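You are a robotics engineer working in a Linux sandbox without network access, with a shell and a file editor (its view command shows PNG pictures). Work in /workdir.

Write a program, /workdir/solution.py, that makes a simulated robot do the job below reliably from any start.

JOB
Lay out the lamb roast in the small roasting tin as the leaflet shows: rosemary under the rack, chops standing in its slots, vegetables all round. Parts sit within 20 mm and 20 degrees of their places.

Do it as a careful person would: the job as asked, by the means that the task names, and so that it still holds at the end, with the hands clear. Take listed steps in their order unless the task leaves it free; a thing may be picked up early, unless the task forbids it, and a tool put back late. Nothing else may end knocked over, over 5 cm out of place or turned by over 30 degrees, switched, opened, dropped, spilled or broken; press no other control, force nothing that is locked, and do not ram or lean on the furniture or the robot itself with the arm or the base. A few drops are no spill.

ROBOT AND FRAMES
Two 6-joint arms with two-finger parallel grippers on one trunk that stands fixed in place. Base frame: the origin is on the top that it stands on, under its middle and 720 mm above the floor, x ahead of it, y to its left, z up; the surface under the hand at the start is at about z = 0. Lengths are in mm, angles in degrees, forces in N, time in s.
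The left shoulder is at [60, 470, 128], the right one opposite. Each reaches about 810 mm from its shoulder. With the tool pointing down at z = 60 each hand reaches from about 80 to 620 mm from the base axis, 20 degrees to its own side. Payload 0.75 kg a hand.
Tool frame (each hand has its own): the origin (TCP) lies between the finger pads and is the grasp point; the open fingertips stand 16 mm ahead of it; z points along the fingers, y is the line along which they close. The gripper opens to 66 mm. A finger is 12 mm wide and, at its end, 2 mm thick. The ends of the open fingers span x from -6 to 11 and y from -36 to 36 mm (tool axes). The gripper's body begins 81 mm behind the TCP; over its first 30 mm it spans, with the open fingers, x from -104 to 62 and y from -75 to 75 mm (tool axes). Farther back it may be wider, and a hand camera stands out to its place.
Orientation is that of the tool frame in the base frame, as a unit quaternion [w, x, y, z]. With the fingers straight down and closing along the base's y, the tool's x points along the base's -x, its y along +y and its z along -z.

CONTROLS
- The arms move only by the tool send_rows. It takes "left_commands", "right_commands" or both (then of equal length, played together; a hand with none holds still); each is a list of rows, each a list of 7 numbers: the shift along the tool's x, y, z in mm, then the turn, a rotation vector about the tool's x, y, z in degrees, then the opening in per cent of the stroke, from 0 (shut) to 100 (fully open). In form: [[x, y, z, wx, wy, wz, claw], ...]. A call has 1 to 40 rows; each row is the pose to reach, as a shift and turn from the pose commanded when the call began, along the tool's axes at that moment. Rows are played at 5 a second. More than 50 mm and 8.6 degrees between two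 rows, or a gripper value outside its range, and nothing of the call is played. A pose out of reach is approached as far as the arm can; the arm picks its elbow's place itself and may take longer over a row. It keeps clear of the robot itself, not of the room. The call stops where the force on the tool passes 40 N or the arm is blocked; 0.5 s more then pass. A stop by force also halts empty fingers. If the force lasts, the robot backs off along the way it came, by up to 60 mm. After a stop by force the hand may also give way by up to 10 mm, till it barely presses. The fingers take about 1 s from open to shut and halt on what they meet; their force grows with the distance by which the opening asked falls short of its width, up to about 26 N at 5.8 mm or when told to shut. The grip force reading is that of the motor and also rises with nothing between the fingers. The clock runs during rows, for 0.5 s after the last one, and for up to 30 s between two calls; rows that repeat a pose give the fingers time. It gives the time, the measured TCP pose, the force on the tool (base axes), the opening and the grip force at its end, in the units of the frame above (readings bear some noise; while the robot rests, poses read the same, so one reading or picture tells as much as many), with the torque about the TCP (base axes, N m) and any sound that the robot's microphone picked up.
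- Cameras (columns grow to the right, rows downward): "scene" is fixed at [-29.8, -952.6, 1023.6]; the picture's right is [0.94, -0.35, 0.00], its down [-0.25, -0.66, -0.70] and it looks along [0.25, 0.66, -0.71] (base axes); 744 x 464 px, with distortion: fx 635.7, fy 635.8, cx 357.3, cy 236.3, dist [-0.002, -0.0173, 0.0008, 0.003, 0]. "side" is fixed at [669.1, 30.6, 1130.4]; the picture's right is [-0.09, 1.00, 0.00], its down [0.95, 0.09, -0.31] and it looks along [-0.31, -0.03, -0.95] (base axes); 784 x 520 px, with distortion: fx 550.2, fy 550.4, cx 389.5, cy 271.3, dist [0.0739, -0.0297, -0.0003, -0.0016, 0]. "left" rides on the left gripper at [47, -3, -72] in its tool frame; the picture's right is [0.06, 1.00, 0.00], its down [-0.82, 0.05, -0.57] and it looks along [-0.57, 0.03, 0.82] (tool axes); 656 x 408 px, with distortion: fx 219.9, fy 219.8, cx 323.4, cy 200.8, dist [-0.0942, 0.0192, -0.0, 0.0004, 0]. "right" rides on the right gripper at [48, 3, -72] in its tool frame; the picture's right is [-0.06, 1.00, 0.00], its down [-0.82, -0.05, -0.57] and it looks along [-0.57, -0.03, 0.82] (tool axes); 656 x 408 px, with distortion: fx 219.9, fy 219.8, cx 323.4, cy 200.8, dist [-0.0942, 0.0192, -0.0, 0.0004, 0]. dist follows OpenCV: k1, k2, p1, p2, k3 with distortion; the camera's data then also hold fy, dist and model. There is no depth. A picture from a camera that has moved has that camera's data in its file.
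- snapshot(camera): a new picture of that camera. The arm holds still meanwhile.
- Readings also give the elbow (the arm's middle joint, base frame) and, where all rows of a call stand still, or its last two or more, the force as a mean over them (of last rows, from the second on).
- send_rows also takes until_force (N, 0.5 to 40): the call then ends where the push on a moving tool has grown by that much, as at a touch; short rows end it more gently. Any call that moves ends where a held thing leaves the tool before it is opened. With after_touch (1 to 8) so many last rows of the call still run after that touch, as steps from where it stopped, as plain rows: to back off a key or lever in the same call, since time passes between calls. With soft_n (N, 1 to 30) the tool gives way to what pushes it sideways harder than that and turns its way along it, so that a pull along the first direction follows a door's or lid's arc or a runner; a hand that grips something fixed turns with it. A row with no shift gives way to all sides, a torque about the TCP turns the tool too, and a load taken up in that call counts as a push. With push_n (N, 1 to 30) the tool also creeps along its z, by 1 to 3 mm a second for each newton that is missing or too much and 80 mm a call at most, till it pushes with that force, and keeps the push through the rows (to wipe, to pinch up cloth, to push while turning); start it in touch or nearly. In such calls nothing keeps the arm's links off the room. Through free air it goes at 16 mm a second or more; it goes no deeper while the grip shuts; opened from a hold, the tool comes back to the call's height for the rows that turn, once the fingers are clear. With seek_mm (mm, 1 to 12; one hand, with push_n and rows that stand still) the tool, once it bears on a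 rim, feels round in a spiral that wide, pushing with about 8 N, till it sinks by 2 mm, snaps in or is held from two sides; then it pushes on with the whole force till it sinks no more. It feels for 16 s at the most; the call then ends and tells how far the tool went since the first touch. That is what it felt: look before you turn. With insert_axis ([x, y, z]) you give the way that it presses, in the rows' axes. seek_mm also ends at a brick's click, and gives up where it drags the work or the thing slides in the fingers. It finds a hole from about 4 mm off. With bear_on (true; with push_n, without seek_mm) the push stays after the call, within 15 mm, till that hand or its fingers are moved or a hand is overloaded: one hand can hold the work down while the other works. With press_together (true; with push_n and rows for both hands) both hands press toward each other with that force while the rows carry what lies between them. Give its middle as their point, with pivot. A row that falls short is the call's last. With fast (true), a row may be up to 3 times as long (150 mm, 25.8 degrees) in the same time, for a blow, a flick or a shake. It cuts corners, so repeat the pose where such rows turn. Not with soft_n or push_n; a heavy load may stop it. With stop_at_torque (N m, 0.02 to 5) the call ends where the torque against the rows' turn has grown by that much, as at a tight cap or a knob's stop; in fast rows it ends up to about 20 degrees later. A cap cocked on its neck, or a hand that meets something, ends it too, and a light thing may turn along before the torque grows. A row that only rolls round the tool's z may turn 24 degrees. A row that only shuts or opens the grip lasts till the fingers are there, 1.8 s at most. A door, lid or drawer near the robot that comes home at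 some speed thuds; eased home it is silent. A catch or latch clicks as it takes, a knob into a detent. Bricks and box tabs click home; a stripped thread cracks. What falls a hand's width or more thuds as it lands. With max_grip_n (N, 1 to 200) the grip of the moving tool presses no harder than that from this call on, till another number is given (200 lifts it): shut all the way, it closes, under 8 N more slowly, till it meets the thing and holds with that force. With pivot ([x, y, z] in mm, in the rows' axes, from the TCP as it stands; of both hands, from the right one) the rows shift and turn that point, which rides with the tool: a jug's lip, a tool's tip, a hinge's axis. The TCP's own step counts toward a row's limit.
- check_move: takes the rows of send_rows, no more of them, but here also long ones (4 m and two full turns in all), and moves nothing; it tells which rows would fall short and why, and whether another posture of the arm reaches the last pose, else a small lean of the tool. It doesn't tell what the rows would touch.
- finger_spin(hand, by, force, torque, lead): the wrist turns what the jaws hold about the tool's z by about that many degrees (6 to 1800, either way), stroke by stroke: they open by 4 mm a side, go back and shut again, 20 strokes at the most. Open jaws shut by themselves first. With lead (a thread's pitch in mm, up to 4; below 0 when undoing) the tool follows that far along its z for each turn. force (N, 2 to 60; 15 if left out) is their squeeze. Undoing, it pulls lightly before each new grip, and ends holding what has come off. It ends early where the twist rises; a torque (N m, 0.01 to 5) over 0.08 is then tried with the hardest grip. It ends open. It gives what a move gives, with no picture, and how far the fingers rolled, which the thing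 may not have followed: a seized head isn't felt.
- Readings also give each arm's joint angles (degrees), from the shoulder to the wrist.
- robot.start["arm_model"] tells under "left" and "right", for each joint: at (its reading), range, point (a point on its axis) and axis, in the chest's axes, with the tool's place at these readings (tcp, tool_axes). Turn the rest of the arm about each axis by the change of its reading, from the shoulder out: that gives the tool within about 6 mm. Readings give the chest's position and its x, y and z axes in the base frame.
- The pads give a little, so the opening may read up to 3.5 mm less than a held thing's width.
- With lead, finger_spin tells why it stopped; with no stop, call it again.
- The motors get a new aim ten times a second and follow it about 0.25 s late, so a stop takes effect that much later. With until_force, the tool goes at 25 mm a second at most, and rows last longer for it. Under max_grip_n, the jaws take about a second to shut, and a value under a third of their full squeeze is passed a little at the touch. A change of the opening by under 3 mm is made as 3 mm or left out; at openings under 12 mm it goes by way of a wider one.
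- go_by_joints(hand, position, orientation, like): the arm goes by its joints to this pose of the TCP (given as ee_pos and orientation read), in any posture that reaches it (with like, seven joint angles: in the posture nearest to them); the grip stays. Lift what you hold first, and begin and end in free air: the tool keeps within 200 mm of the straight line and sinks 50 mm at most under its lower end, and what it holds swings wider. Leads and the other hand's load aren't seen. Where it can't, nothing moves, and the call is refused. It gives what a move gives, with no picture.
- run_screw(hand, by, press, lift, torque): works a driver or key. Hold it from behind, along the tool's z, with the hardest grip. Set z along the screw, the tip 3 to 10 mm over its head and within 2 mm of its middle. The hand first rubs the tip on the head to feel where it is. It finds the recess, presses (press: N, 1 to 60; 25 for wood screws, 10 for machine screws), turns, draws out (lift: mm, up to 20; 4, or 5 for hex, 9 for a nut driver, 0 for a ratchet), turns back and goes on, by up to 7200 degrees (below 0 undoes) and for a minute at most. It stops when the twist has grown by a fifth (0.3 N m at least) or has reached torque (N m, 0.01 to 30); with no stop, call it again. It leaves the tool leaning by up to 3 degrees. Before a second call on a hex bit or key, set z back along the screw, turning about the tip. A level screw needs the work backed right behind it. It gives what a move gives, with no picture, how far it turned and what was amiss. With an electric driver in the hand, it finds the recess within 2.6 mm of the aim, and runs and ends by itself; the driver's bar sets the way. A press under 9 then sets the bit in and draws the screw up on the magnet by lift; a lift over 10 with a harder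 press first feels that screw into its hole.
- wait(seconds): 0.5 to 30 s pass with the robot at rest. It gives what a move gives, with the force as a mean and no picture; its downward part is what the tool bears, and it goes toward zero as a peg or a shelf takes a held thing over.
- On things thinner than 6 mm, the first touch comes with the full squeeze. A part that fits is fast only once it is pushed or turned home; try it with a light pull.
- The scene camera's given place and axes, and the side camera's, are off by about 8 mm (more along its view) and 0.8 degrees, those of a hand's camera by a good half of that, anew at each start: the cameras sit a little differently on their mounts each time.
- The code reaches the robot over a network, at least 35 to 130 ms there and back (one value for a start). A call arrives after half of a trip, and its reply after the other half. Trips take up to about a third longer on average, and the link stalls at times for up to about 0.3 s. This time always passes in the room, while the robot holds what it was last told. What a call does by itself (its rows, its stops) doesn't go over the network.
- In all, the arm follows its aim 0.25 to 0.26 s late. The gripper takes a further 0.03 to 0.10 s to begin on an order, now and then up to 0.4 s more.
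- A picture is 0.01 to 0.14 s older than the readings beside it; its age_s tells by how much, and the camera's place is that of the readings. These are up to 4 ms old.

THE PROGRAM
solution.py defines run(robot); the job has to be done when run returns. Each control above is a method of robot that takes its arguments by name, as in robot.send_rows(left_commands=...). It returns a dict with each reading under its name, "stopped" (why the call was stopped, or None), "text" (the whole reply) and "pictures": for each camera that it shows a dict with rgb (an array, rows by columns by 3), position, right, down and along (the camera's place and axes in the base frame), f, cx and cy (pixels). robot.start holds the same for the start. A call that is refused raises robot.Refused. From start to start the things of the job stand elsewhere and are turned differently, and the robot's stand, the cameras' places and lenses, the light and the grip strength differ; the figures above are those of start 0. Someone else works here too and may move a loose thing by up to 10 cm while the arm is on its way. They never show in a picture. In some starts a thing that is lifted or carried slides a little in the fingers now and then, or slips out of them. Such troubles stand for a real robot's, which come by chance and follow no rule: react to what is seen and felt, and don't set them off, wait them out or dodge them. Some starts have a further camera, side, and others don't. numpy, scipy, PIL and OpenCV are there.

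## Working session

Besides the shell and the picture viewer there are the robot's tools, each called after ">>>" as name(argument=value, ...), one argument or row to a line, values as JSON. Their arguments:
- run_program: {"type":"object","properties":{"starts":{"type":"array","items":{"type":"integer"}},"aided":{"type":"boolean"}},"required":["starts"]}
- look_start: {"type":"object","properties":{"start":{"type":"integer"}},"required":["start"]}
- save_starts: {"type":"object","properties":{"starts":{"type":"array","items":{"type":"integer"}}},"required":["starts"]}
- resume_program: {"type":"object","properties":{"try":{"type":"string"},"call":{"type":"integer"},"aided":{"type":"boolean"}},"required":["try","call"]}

Start 0 reads:
clock: 0.0
left_ee_pos: [323.8, 139.4, 213.6]
left_orientation: [-0.005, 0.003, 1.0, 0.007]
left_force: [0.5, -0.2, -0.2]
left_ft_torque: [0.02, 0.0, -0.02]
left_finger_gap: 66.1
left_grasp_force: 0.1
left_joint angles: [51.4, 13.2, 0.0, 75.6, 0.0, 92.3, 51.1]
left_elbow: [139.0, 371.0, 407.1]
right_ee_pos: [337.3, -102.8, 213.2]
right_orientation: [-0.004, -0.002, 1.0, -0.006]
right_force: [0.3, -0.2, -0.8]
right_ft_torque: [-0.02, -0.01, 0.01]
right_finger_gap: 66.1
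right_grasp_force: 0.0
right_joint angles: [52.9, 21.3, 0.0, 63.5, 0.0, 96.1, 52.7]
right_elbow: [159.2, -339.2, 385.9]
chest position: [0.0, 0.1, 128.0]
chest axes: [[1.0, 0.0, 0.0], [0.0, 1.0, 0.0], [0.0, 0.0, 1.0]]
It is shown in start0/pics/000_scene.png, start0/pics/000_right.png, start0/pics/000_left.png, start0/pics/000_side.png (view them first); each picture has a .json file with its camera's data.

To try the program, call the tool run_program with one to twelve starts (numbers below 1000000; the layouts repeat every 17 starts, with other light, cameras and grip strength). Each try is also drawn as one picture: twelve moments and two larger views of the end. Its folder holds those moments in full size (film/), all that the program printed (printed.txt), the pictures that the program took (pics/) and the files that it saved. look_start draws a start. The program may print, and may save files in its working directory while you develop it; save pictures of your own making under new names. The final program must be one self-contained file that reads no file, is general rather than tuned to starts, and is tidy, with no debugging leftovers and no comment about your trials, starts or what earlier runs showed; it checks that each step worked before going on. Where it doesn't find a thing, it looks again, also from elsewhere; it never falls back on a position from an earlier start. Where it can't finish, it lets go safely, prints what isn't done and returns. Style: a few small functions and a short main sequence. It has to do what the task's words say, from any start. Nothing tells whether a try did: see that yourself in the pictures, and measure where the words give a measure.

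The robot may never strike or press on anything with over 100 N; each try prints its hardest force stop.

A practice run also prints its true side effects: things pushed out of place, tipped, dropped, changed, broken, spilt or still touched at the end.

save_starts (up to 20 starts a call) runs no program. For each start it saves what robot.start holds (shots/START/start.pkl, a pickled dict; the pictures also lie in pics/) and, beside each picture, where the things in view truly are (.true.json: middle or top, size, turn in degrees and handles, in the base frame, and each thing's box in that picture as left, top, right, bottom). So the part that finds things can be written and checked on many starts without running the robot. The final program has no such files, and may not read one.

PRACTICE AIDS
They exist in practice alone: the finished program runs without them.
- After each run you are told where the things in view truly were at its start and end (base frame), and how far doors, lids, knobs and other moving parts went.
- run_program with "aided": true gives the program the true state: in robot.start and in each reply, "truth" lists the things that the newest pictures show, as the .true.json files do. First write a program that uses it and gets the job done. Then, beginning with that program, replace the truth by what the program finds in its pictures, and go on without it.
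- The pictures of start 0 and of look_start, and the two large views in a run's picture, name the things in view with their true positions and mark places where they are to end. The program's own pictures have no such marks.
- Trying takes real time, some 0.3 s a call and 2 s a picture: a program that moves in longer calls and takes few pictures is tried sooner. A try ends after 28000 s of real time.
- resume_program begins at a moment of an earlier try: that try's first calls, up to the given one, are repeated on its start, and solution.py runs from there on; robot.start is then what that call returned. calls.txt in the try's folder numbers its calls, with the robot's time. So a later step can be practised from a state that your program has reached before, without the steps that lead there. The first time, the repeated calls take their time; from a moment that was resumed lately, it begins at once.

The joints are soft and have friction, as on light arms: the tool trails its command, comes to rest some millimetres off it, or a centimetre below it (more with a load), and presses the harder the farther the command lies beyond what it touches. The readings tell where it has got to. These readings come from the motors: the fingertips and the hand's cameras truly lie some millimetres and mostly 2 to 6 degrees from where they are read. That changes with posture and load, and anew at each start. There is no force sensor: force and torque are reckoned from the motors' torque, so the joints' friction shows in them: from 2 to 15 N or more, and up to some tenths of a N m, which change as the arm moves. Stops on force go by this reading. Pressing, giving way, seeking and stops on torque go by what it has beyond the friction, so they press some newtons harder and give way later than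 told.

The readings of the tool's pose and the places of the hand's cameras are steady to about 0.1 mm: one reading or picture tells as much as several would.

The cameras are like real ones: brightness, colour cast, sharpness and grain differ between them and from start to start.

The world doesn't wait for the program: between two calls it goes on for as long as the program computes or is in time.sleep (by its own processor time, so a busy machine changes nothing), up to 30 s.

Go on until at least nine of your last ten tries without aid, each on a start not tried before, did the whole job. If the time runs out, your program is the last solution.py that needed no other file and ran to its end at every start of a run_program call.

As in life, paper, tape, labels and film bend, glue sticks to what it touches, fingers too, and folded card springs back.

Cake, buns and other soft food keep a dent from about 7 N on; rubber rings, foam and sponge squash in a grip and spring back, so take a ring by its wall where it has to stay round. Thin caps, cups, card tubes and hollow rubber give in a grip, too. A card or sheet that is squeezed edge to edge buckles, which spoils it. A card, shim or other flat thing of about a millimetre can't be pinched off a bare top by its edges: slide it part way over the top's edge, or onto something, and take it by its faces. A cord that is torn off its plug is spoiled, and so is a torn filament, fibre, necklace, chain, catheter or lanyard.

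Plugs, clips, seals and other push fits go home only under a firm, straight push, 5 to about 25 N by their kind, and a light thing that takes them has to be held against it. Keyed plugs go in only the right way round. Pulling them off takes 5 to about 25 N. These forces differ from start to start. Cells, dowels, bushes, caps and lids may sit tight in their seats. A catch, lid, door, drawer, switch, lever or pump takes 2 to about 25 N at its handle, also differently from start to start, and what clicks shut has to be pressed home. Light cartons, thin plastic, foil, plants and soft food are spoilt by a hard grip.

```bash
cd /workdir; ls -laR . | head -50; cat start0/pics/*.json; nproc; free -g; python3 -c "import sys, cv2, numpy, scipy; print(sys.version, cv2.__version__, numpy.__version__, scipy.__version__)"; pip list 2>/dev/null
```

```text
.:
total 16
drwxr-xr-x  4 agent agent 4096 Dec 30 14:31 .
drwxr-xr-x 22 root  root  4096 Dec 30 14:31 ..
drwxr-xr-x  2 agent agent 4096 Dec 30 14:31 pics
drwxr-xr-x  3 agent agent 4096 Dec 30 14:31 start0

./pics:
total 8
drwxr-xr-x 2 agent agent 4096 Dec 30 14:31 .
drwxr-xr-x 4 agent agent 4096 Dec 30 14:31 ..

./start0:
total 12
drwxr-xr-x 3 agent agent 4096 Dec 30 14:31 .
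drwxr-xr-x 4 agent agent 4096 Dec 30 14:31 ..
drwxr-xr-x 2 agent agent 4096 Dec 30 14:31 pics

./start0/pics:
total 1812
drwxr-xr-x 2 agent agent   4096 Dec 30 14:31 .
drwxr-xr-x 3 agent agent   4096 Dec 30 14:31 ..
-rw-r--r-- 1 agent agent    270 Jan  1  1970 000_left.json
-rw-r--r-- 1 agent agent 403713 Jan  1  1970 000_left.png
-rw-r--r-- 1 agent agent    272 Jan  1  1970 000_right.json
-rw-r--r-- 1 agent agent 388187 Jan  1  1970 000_right.png
-rw-r--r-- 1 agent agent    272 Jan  1  1970 000_scene.json
-rw-r--r-- 1 agent agent 501556 Jan  1  1970 000_scene.png
-rw-r--r-- 1 agent agent    274 Jan  1  1970 000_side.json
-rw-r--r-- 1 agent agent 530286 Jan  1  1970 000_side.png
{"position": [277.1, 135.7, 285.1], "right": [-0.054, 0.9984, 0.0143], "down": [0.8226, 0.0364, 0.5675], "along": [0.5661, 0.0424, -0.8233], "f": 219.9, "cx": 323.4, "cy": 200.8, "fy": 219.8, "dist": [-0.0942, 0.0192, -0.0, 0.0004, 0], "model": "radial", "age_s": 0.051}{"position": [290.3, -99.1, 285.1], "right": [0.0557, 0.9984, -0.0134], "down": [0.8214, -0.0383, 0.569], "along": [0.5675, -0.0427, -0.8222], "f": 219.9, "cx": 323.4, "cy": 200.8, "fy": 219.8, "dist": [-0.0942, 0.0192, -0.0, 0.0004, 0], "model": "radial", "age_s": 0.038}{"position": [-29.8, -952.6, 1023.6], "right": [0.9368, -0.3498, 0.0], "down": [-0.2481, -0.6644, -0.705], "along": [0.2466, 0.6605, -0.7092], "f": 635.7, "cx": 357.3, "cy": 236.3, "fy": 635.8, "dist": [-0.002, -0.0173, 0.0008, 0.003, 0], "model": "radial", "age_s": 0.03}{"position": [669.1, 30.6, 1130.4], "right": [-0.0932, 0.9956, 0.0], "down": [0.9456, 0.0886, -0.313], "along": [-0.3116, -0.0292, -0.9498], "f": 550.2, "cx": 389.5, "cy": 271.3, "fy": 550.4, "dist": [0.0739, -0.0297, -0.0003, -0.0016, 0], "model": "radial", "age_s": 0.017}2
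               total        used        free      shared  buff/cache   available
Mem:               3           0           3           0           0           3
Swap:              0           0           0
3.13.15 (main, Aug  5 2026, 12:25:43) [GCC 15.3.0] 4.12.0 2.3.5 1.16.1
```

View /workdir/start0/pics/000_scene.png

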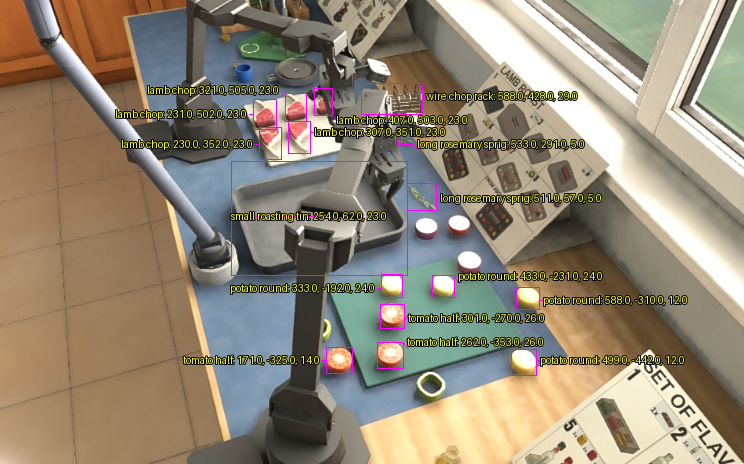

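View /workdir/start0/pics/000_side.png

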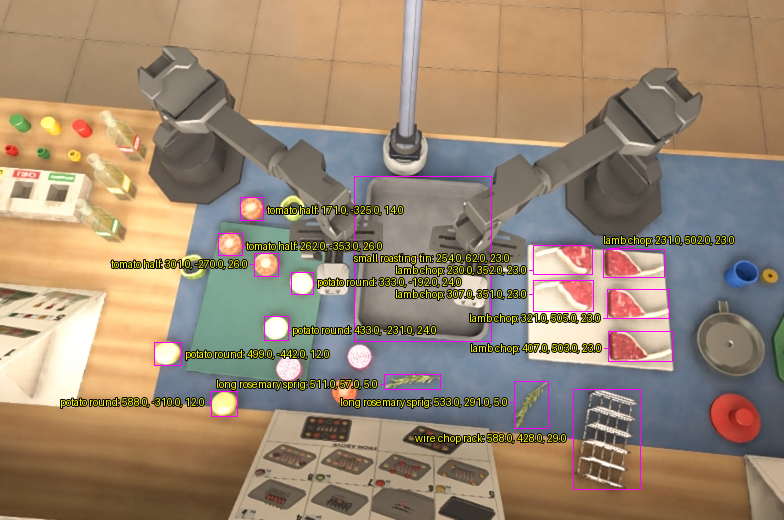

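View /workdir/start0/pics/000_left.png

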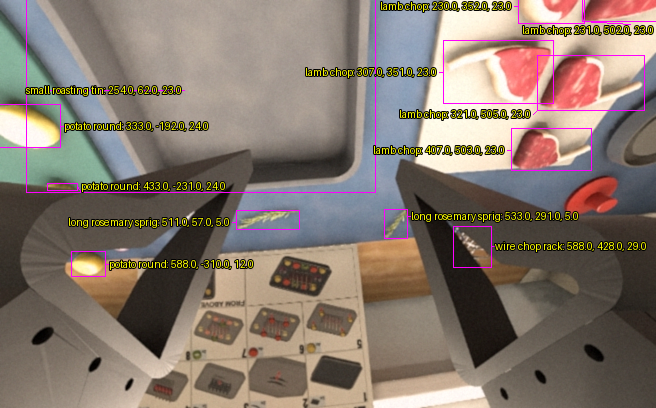

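View /workdir/start0/pics/000_right.png

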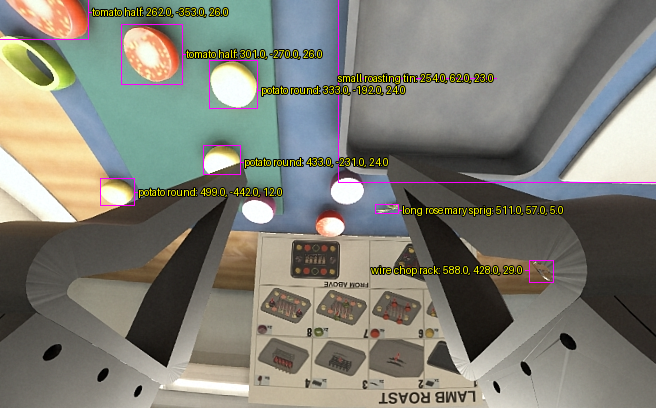

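>>> save_starts(
  starts=[0,1,2,3,4,5,6,7,8,9,10,11,12,13,14,15,16],
)

```text
shots/0: start.pkl, pics/000_scene.true.json, pics/000_right.true.json, pics/000_left.true.json, pics/000_side.true.json
shots/1: start.pkl, pics/000_scene.true.json, pics/000_right.true.json, pics/000_left.true.json, pics/000_side.true.json
shots/2: start.pkl, pics/000_scene.true.json, pics/000_right.true.json, pics/000_left.true.json, pics/000_side.true.json
shots/3: start.pkl, pics/000_scene.true.json, pics/000_right.true.json, pics/000_left.true.json, pics/000_side.true.json
shots/4: start.pkl, pics/000_scene.true.json, pics/000_right.true.json, pics/000_left.true.json, pics/000_side.true.json
shots/5: start.pkl, pics/000_scene.true.json, pics/000_right.true.json, pics/000_left.true.json, pics/000_side.true.json
shots/6: start.pkl, pics/000_scene.true.json, pics/000_right.true.json, pics/000_left.true.json, pics/000_side.true.json
shots/7: start.pkl, pics/000_scene.true.json, pics/000_right.true.json, pics/000_left.true.json, pics/000_side.true.json
shots/8: start.pkl, pics/000_scene.true.json, pics/000_right.true.json, pics/000_left.true.json, pics/000_side.true.json
shots/9: start.pkl, pics/000_scene.true.json, pics/000_right.true.json, pics/000_left.true.json, pics/000_side.true.json
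shots/10: start.pkl, pics/000_scene.true.json, pics/000_right.true.json, pics/000_left.true.json, pics/000_side.true.json
shots/11: start.pkl, pics/000_scene.true.json, pics/000_right.true.json, pics/000_left.true.json, pics/000_side.true.json
shots/12: start.pkl, pics/000_scene.true.json, pics/000_right.true.json, pics/000_left.true.json, pics/000_side.true.json
shots/13: start.pkl, pics/000_scene.true.json, pics/000_right.true.json, pics/000_left.true.json, pics/000_side.true.json
shots/14: start.pkl, pics/000_scene.true.json, pics/000_right.true.json, pics/000_left.true.json, pics/000_side.true.json
shots/15: start.pkl, pics/000_scene.true.json, pics/000_right.true.json, pics/000_left.true.json, pics/000_side.true.json
shots/16: start.pkl, pics/000_scene.true.json, pics/000_right.true.json, pics/000_left.true.json, pics/000_side.true.json
```

>>> look_start(
  start=1,
)

```text
clock: 0.0
left_ee_pos: [349.7, 45.2, 212.4]
left_orientation: [-0.005, 0.003, 1.0, 0.008]
left_force: [0.0, -0.8, 0.7]
left_ft_torque: [-0.01, -0.02, -0.02]
left_finger_gap: 66.0
left_grasp_force: 0.0
left_joint angles: [55.7, 37.3, 0.0, 36.9, 0.0, 106.8, 55.4]
left_elbow: [189.2, 281.1, 331.0]
right_ee_pos: [314.3, -275.3, 326.3]
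right_orientation: [-0.005, -0.002, 1.0, -0.004]
right_force: [0.5, -0.6, 0.3]
right_ft_torque: [0.01, 0.02, -0.02]
right_finger_gap: 66.0
right_grasp_force: 0.1
right_joint angles: [37.4, -4.0, 0.0, 75.6, 0.1, 109.1, 37.2]
right_elbow: [90.0, -446.9, 431.0]
chest position: [0.0, 0.1, 128.0]
chest axes: [[1.0, 0.0, 0.0], [0.0, 1.0, 0.0], [0.0, 0.0, 1.0]]
pictures: runs/002_start1/pics/000_scene.png, runs/002_start1/pics/000_right.png, runs/002_start1/pics/000_left.png, runs/002_start1/pics/000_side.png
```

```bash
cd /workdir; ls -R shots/0 runs; cat shots/0/pics/000_scene.true.json; echo; cat shots/0/pics/000_side.true.json; echo; python3 -c "
import pickle
d=pickle.load(open('shots/0/start.pkl','rb'))
for k,v in d.items():
    if k=='pictures':
        for c,p in v.items(): print(c,{a:(b if a!='rgb' else b.shape) for a,b in p.items()})
    else: print(k,':',v)
"
```

```text
runs:
002_start1

runs/002_start1:
pics

runs/002_start1/pics:
000_left.json
000_left.png
000_right.json
000_right.png
000_scene.json
000_scene.png
000_side.json
000_side.png

shots/0:
pics
start.pkl

shots/0/pics:
000_left.json
000_left.png
000_left.true.json
000_right.json
000_right.png
000_right.true.json
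000_scene.json
000_scene.png
000_scene.true.json
000_side.json
000_side.png
000_side.true.json
{"time_s": 0.0, "things": [{"name": "small roasting tin", "centre": [254.0, 62.0, 23.0], "size": [340.0, 260.0, 45.0], "yaw": 0.0, "tilt": 0, "foot_top_z": [0.0, 45.0], "box": [231, 161, 407, 275]}, {"name": "long rosemary sprig", "centre": [533.0, 291.0, 5.0], "size": [107.0, 24.0, 9.0], "yaw": -33.0, "tilt": 0, "foot_top_z": [0.0, 9.0], "box": [398, 139, 413, 144]}, {"name": "long rosemary sprig", "centre": [511.0, 57.0, 5.0], "size": [107.0, 24.0, 9.0], "yaw": -77.0, "tilt": 0, "foot_top_z": [0.0, 9.0], "box": [407, 183, 436, 210]}, {"name": "wire chop rack", "centre": [588.0, 428.0, 29.0], "size": [159.0, 80.0, 58.0], "yaw": 168.0, "tilt": 0, "foot_top_z": [0.0, 58.0], "box": [361, 83, 422, 114]}, {"name": "lamb chop", "centre": [231.0, 502.0, 23.0], "size": [22.0, 58.0, 118.0], "yaw": -13.0, "tilt": 90, "foot_top_z": [12.0, 34.0], "box": [253, 99, 276, 129]}, {"name": "lamb chop", "centre": [321.0, 505.0, 23.0], "size": [22.0, 58.0, 118.0], "yaw": -15.0, "tilt": 90, "foot_top_z": [12.0, 34.0], "box": [285, 93, 306, 121]}, {"name": "lamb chop", "centre": [407.0, 503.0, 23.0], "size": [22.0, 58.0, 118.0], "yaw": -12.0, "tilt": 90, "foot_top_z": [12.0, 34.0], "box": [314, 88, 332, 115]}, {"name": "lamb chop", "centre": [230.0, 352.0, 23.0], "size": [22.0, 58.0, 118.0], "yaw": 167.0, "tilt": 90, "foot_top_z": [12.0, 34.0], "box": [259, 127, 281, 159]}, {"name": "lamb chop", "centre": [307.0, 351.0, 23.0], "size": [22.0, 58.0, 118.0], "yaw": 164.0, "tilt": 90, "foot_top_z": [12.0, 34.0], "box": [288, 121, 310, 153]}, {"name": "potato round", "centre": [433.0, -231.0, 24.0], "size": [46.0, 46.0, 24.0], "yaw": -164.0, "tilt": 0, "foot_top_z": [12.0, 36.0], "box": [432, 275, 454,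 297]}, {"name": "potato round", "centre": [333.0, -192.0, 24.0], "size": [46.0, 46.0, 24.0], "yaw": -52.0, "tilt": 0, "foot_top_z": [12.0, 36.0], "box": [381, 274, 402, 297]}, {"name": "potato round", "centre": [588.0, -310.0, 12.0], "size": [46.0, 46.0, 24.0], "yaw": -166.0, "tilt": 0, "foot_top_z": [0.0, 24.0], "box": [516, 287, 539, 309]}, {"name": "potato round", "centre": [499.0, -442.0, 12.0], "size": [46.0, 46.0, 24.0], "yaw": -177.0, "tilt": 0, "foot_top_z": [0.0, 24.0], "box": [511, 349, 536, 375]}, {"name": "tomato half", "centre": [301.0, -270.0, 26.0], "size": [48.0, 48.0, 28.0], "yaw": -93.0, "tilt": 0, "foot_top_z": [12.0, 40.0], "box": [380, 304, 404, 328]}, {"name": "tomato half", "centre": [262.0, -353.0, 26.0], "size": [48.0, 48.0, 28.0], "yaw": 82.0, "tilt": 0, "foot_top_z": [12.0, 40.0], "box": [377, 342, 403, 368]}, {"name": "tomato half", "centre": [171.0, -325.0, 14.0], "size": [48.0, 48.0, 28.0], "yaw": 4.0, "tilt": 0, "foot_top_z": [0.0, 28.0], "box": [326, 347, 352, 373]}]}
{"time_s": 0.0, "things": [{"name": "small roasting tin", "centre": [254.0, 62.0, 23.0], "size": [340.0, 260.0, 45.0], "yaw": 0.0, "tilt": 0, "foot_top_z": [0.0, 45.0], "box": [354, 176, 491, 341]}, {"name": "long rosemary sprig", "centre": [533.0, 291.0, 5.0], "size": [107.0, 24.0, 9.0], "yaw": -33.0, "tilt": 0, "foot_top_z": [0.0, 9.0], "box": [514, 381, 548, 428]}, {"name": "long rosemary sprig", "centre": [511.0, 57.0, 5.0], "size": [107.0, 24.0, 9.0], "yaw": -77.0, "tilt": 0, "foot_top_z": [0.0, 9.0], "box": [384, 374, 440, 389]}, {"name": "wire chop rack", "centre": [588.0, 428.0, 29.0], "size": [159.0, 80.0, 58.0], "yaw": 168.0, "tilt": 0, "foot_top_z": [0.0, 58.0], "box": [573, 389, 640, 489]}, {"name": "lamb chop", "centre": [231.0, 502.0, 23.0], "size": [22.0, 58.0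, 118.0], "yaw": -13.0, "tilt": 90, "foot_top_z": [12.0, 34.0], "box": [603, 249, 664, 277]}, {"name": "lamb chop", "centre": [321.0, 505.0, 23.0], "size": [22.0, 58.0, 118.0], "yaw": -15.0, "tilt": 90, "foot_top_z": [12.0, 34.0], "box": [607, 289, 669, 318]}, {"name": "lamb chop", "centre": [407.0, 503.0, 23.0], "size": [22.0, 58.0, 118.0], "yaw": -12.0, "tilt": 90, "foot_top_z": [12.0, 34.0], "box": [608, 331, 672, 361]}, {"name": "lamb chop", "centre": [230.0, 352.0, 23.0], "size": [22.0, 58.0, 118.0], "yaw": 167.0, "tilt": 90, "foot_top_z": [12.0, 34.0], "box": [533, 245, 592, 274]}, {"name": "lamb chop", "centre": [307.0, 351.0, 23.0], "size": [22.0, 58.0, 118.0], "yaw": 164.0, "tilt": 90, "foot_top_z": [12.0, 34.0], "box": [533, 280, 593, 311]}, {"name": "potato round", "centre": [433.0, -231.0, 24.0], "size": [46.0, 46.0, 24.0], "yaw": -164.0, "tilt": 0, "foot_top_z": [12.0, 36.0], "box": [264, 316, 288, 340]}, {"name": "potato round", "centre": [333.0, -192.0, 24.0], "size": [46.0, 46.0, 24.0], "yaw": -52.0, "tilt": 0, "foot_top_z": [12.0, 36.0], "box": [291, 272, 313, 294]}, {"name": "potato round", "centre": [588.0, -310.0, 12.0], "size": [46.0, 46.0, 24.0], "yaw": -166.0, "tilt": 0, "foot_top_z": [0.0, 24.0], "box": [211, 391, 237, 416]}, {"name": "potato round", "centre": [499.0, -442.0, 12.0], "size": [46.0, 46.0, 24.0], "yaw": -177.0, "tilt": 0, "foot_top_z": [0.0, 24.0], "box": [154, 342, 181, 365]}, {"name": "tomato half", "centre": [301.0, -270.0, 26.0], "size": [48.0, 48.0, 28.0], "yaw": -93.0, "tilt": 0, "foot_top_z": [12.0, 40.0], "box": [254, 253, 278, 276]}, {"name": "tomato half", "centre": [262.0, -353.0, 26.0], "size": [48.0, 48.0, 28.0], "yaw": 82.0, "tilt": 0, "foot_top_z": [12.0, 40.0], "box": [218, 233, 242, 255]}, {"name": "tomato half", "centre":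 [171.0, -325.0, 14.0], "size": [48.0, 48.0, 28.0], "yaw": 4.0, "tilt": 0, "foot_top_z": [0.0, 28.0], "box": [240, 197, 263, 220]}]}
stopped : None
text : clock: 0.0
left_ee_pos: [323.8, 139.4, 213.6]
left_orientation: [-0.005, 0.003, 1.0, 0.007]
left_force: [0.5, -0.2, -0.2]
left_ft_torque: [0.02, 0.0, -0.02]
left_finger_gap: 66.1
left_grasp_force: 0.1
left_joint angles: [51.4, 13.2, 0.0, 75.6, 0.0, 92.3, 51.1]
left_elbow: [139.0, 371.0, 407.1]
right_ee_pos: [337.3, -102.8, 213.2]
right_orientation: [-0.004, -0.002, 1.0, -0.006]
right_force: [0.3, -0.2, -0.8]
right_ft_torque: [-0.02, -0.01, 0.01]
right_finger_gap: 66.1
right_grasp_force: 0.0
right_joint angles: [52.9, 21.3, 0.0, 63.5, 0.0, 96.1, 52.7]
right_elbow: [159.2, -339.2, 385.9]
chest position: [0.0, 0.1, 128.0]
chest axes: [[1.0, 0.0, 0.0], [0.0, 1.0, 0.0], [0.0, 0.0, 1.0]]
clock : 0.0
left_ee_pos : [323.8, 139.4, 213.6]
left_orientation : [-0.005, 0.003, 1.0, 0.007]
left_force : [0.5, -0.2, -0.2]
left_ft_torque : [0.02, 0.0, -0.02]
left_finger_gap : 66.1
left_grasp_force : 0.1
left_joint angles : [51.4, 13.2, 0.0, 75.6, 0.0, 92.3, 51.1]
left_elbow : [139.0, 371.0, 407.1]
right_ee_pos : [337.3, -102.8, 213.2]
right_orientation : [-0.004, -0.002, 1.0, -0.006]
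right_force : [0.3, -0.2, -0.8]
right_ft_torque : [-0.02, -0.01, 0.01]
right_finger_gap : 66.1
right_grasp_force : 0.0
right_joint angles : [52.9, 21.3, 0.0, 63.5, 0.0, 96.1, 52.7]
right_elbow : [159.2, -339.2, 385.9]
chest position : [0.0, 0.1, 128.0]
chest axes : [[1.0, 0.0, 0.0], [0.0, 1.0, 0.0], [0.0, 0.0, 1.0]]
scene {'position': array([ -29.8, -952.6, 1023.6]), 'right': array([ 0.9368, -0.3498,  0.    ]), 'down': array([-0.2481, -0.6644, -0.705 ]), 'along': array([ 0.2466,  0.6605, -0.7092]), 'f': 635.7, 'cx': 357.3, 'cy': 236.3, 'fy': 635.8, 'dist': array([-0.002 , -0.0173,  0.0008,  0.003 ,  0.    ]), 'model': 'radial', 'age_s': 0.03, 'rgb': (464, 744, 3)}
right {'position': array([290.3, -99.1, 285.1]), 'right': array([ 0.0557,  0.9984, -0.0134]), 'down': array([ 0.8214, -0.0383,  0.569 ]), 'along': array([ 0.5675, -0.0427, -0.8222]), 'f': 219.9, 'cx': 323.4, 'cy': 200.8, 'fy': 219.8, 'dist': array([-0.0942,  0.0192, -0.    ,  0.0004,  0.    ]), 'model': 'radial', 'age_s': 0.038, 'rgb': (408, 656, 3)}
left {'position': array([277.1, 135.7, 285.1]), 'right': array([-0.054 ,  0.9984,  0.0143]), 'down': array([0.8226, 0.0364, 0.5675]), 'along': array([ 0.5661,  0.0424, -0.8233]), 'f': 219.9, 'cx': 323.4, 'cy': 200.8, 'fy': 219.8, 'dist': array([-0.0942,  0.0192, -0.    ,  0.0004,  0.    ]), 'model': 'radial', 'age_s': 0.051, 'rgb': (408, 656, 3)}
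side {'position': array([ 669.1,   30.6, 1130.4]), 'right': array([-0.0932,  0.9956,  0.    ]), 'down': array([ 0.9456,  0.0886, -0.313 ]), 'along': array([-0.3116, -0.0292, -0.9498]), 'f': 550.2, 'cx': 389.5, 'cy': 271.3, 'fy': 550.4, 'dist': array([ 0.0739, -0.0297, -0.0003, -0.0016,  0.    ]), 'model': 'radial', 'age_s': 0.017, 'rgb': (520, 784, 3)}
arm_model : {'left': {'at': [51.42, 13.18, 0.0, 75.57, 0.02, 92.27, 51.06], 'range': [[-175.0, 175.0], [-104.0, 70.0], [0.0, 0.0], [2.0, 178.0], [-175.0, 175.0], [-105.0, 126.0], [-175.0, 175.0]], 'point': [[60.0, 470.0, -48.0], [60.0, 470.0, 0.0], [60.0, 470.0, 0.0], [138.8, 371.2, 278.6], [263.5, 214.9, 282.9], [325.8, 136.7, 285.1], [324.7, 138.2, 180.4]], 'axis': [[0.0, 0.0, -1.0], [0.7818, 0.6236, 0.0], [0.0, 0.0, 0.0], [0.7818, 0.6236, 0.0], [-0.6234, 0.7816, -0.0219], [0.7818, 0.6236, -0.0003], [0.0114, -0.0137, 0.9998]], 'slides': [False, False, False, False, False, False, False], 'tcp': [323.6, 139.5, 85.4], 'tool_axes': [[-0.9999, 0.0054, 0.0107], [0.0056, 0.9999, 0.0136], [-0.0106, 0.0137, -0.9999]]}, 'right': {'at': [52.95, 21.33, 0.0, 63.52, 0.0, 96.08, 52.68], 'range': [[-175.0, 175.0], [-104.0, 70.0], [0.0, 0.0], [2.0, 178.0], [-175.0, 175.0], [-105.0, 126.0], [-175.0, 175.0]], 'point': [[60.0, -470.0, -48.0], [60.0, -470.0, 0.0], [60.0, -470.0, 0.0], [159.2, -338.7, 257.8], [279.2, -179.7, 275.8], [339.2, -100.2, 284.8], [338.2, -101.5, 180.1]], 'axis': [[0.0, 0.0, 1.0], [-0.7981, 0.6025, 0.0], [0.0, 0.0, 0.0], [-0.7981, 0.6025, 0.0], [0.6001, 0.7949, 0.0898], [-0.7981, 0.6025, 0.0001], [-0.0098, -0.0128, -0.9999]], 'slides': [False, False, False, False, False, False, False], 'tcp': [337.3, -102.8, 85.1], 'tool_axes': [[-1.0, -0.0039, 0.009], [-0.004, 0.9999, -0.0128], [-0.009, -0.0128, -0.9999]]}}
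```

View /workdir/runs/002_start1/pics/000_scene.png

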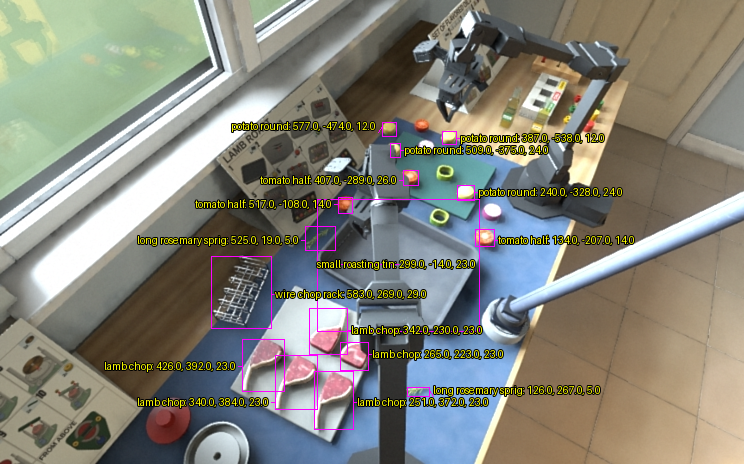

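View /workdir/runs/002_start1/pics/000_side.png

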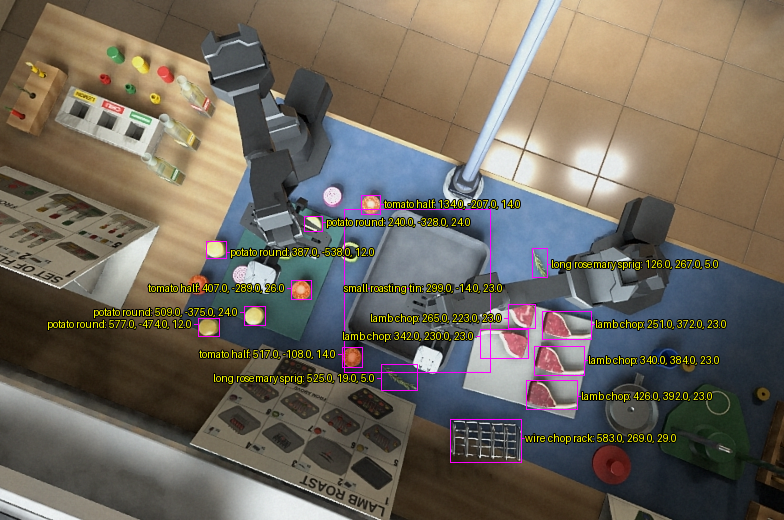

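```bash
cd /workdir; mkdir -p dev view; cat > dev/sheet.py <<'E'
import cv2,sys,numpy as np
def sheet(files,cols,out,scale=1.0,labels=None):
    ims=[cv2.imread(f) if isinstance(f,str) else f for f in files]
    ims=[cv2.resize(i,None,fx=scale,fy=scale,interpolation=cv2.INTER_AREA if scale<1 else cv2.INTER_CUBIC) for i in ims]
    h=max(i.shape[0] for i in ims);w=max(i.shape[1] for i in ims)
    rows=(len(ims)+cols-1)//cols
    S=np.zeros((rows*h,cols*w,3),np.uint8)
    for k,i in enumerate(ims):
        i=i.copy()
        if labels: cv2.putText(i,str(labels[k]),(4,16),0,0.55,(0,255,255),2)
        S[k//cols*h:k//cols*h+i.shape[0],k%cols*w:k%cols*w+i.shape[1]]=i
    cv2.imwrite(out,S)
E
python3 -c "
import sys; sys.path.insert(0,'dev')
from sheet import *
sheet([f'shots/{i}/pics/000_scene.png' for i in range(0,9)],3,'view/a.png',0.85,list(range(9)))
sheet([f'shots/{i}/pics/000_scene.png' for i in range(9,17)],3,'view/b.png',0.85,list(range(9,17)))
import json
for i in range(17):
    s=json.load(open(f'shots/{i}/pics/000_scene.json')); t=json.load(open(f'shots/{i}/pics/000_side.json'))
    print(i,s['position'],s['f'],t['position'],t['f'])
"
```

```text
0 [-29.8, -952.6, 1023.6] 635.7 [669.1, 30.6, 1130.4] 550.2
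1 [83.3, 537.9, 933.1] 411.6 [401.3, -47.7, 1168.3] 447.4
2 [-75.1, 400.4, 1032.4] 499.6 [127.2, -178.4, 1600.5] 709.4
3 [91.5, -733.8, 920.4] 474.1 [-99.8, -55.6, 1490.1] 709.4
4 [-105.3, -721.8, 1225.7] 635.7 [393.7, 140.8, 1186.1] 454.8
5 [-169.0, 1071.1, 1533.2] 635.7 [-9.5, 244.8, 1117.8] 440.8
6 [38.7, -780.8, 1100.1] 635.7 [181.1, 438.8, 1083.1] 376.3
7 [-334.7, -1068.5, 1498.3] 635.7 [88.6, -184.9, 1135.5] 603.5
8 [-37.1, -1098.0, 977.3] 635.7 [-89.2, -434.2, 1433.7] 709.4
9 [795.1, -731.6, 681.9] 468.8 [-27.2, -49.1, 1145.9] 585.1
10 [-156.5, 552.2, 869.1] 504.5 [654.9, -61.1, 1534.6] 709.4
11 [789.5, -611.8, 813.2] 439.6 [72.5, 20.5, 1168.0] 628.3
12 [752.3, 327.6, 988.2] 444.5 [-121.9, -141.6, 1444.4] 709.4
13 [-57.7, 431.6, 1031.3] 406.9 [-81.0, -153.7, 1147.6] 586.7
14 [-485.6, -788.6, 1530.8] 635.7 [82.6, 41.2, 1177.9] 635.3
15 [-667.8, -1245.2, 1188.2] 635.7 [-126.0, -91.7, 1129.0] 658.2
16 [665.1, -807.3, 793.4] 461.6 [-25.3, 90.1, 1504.5] 709.4
```

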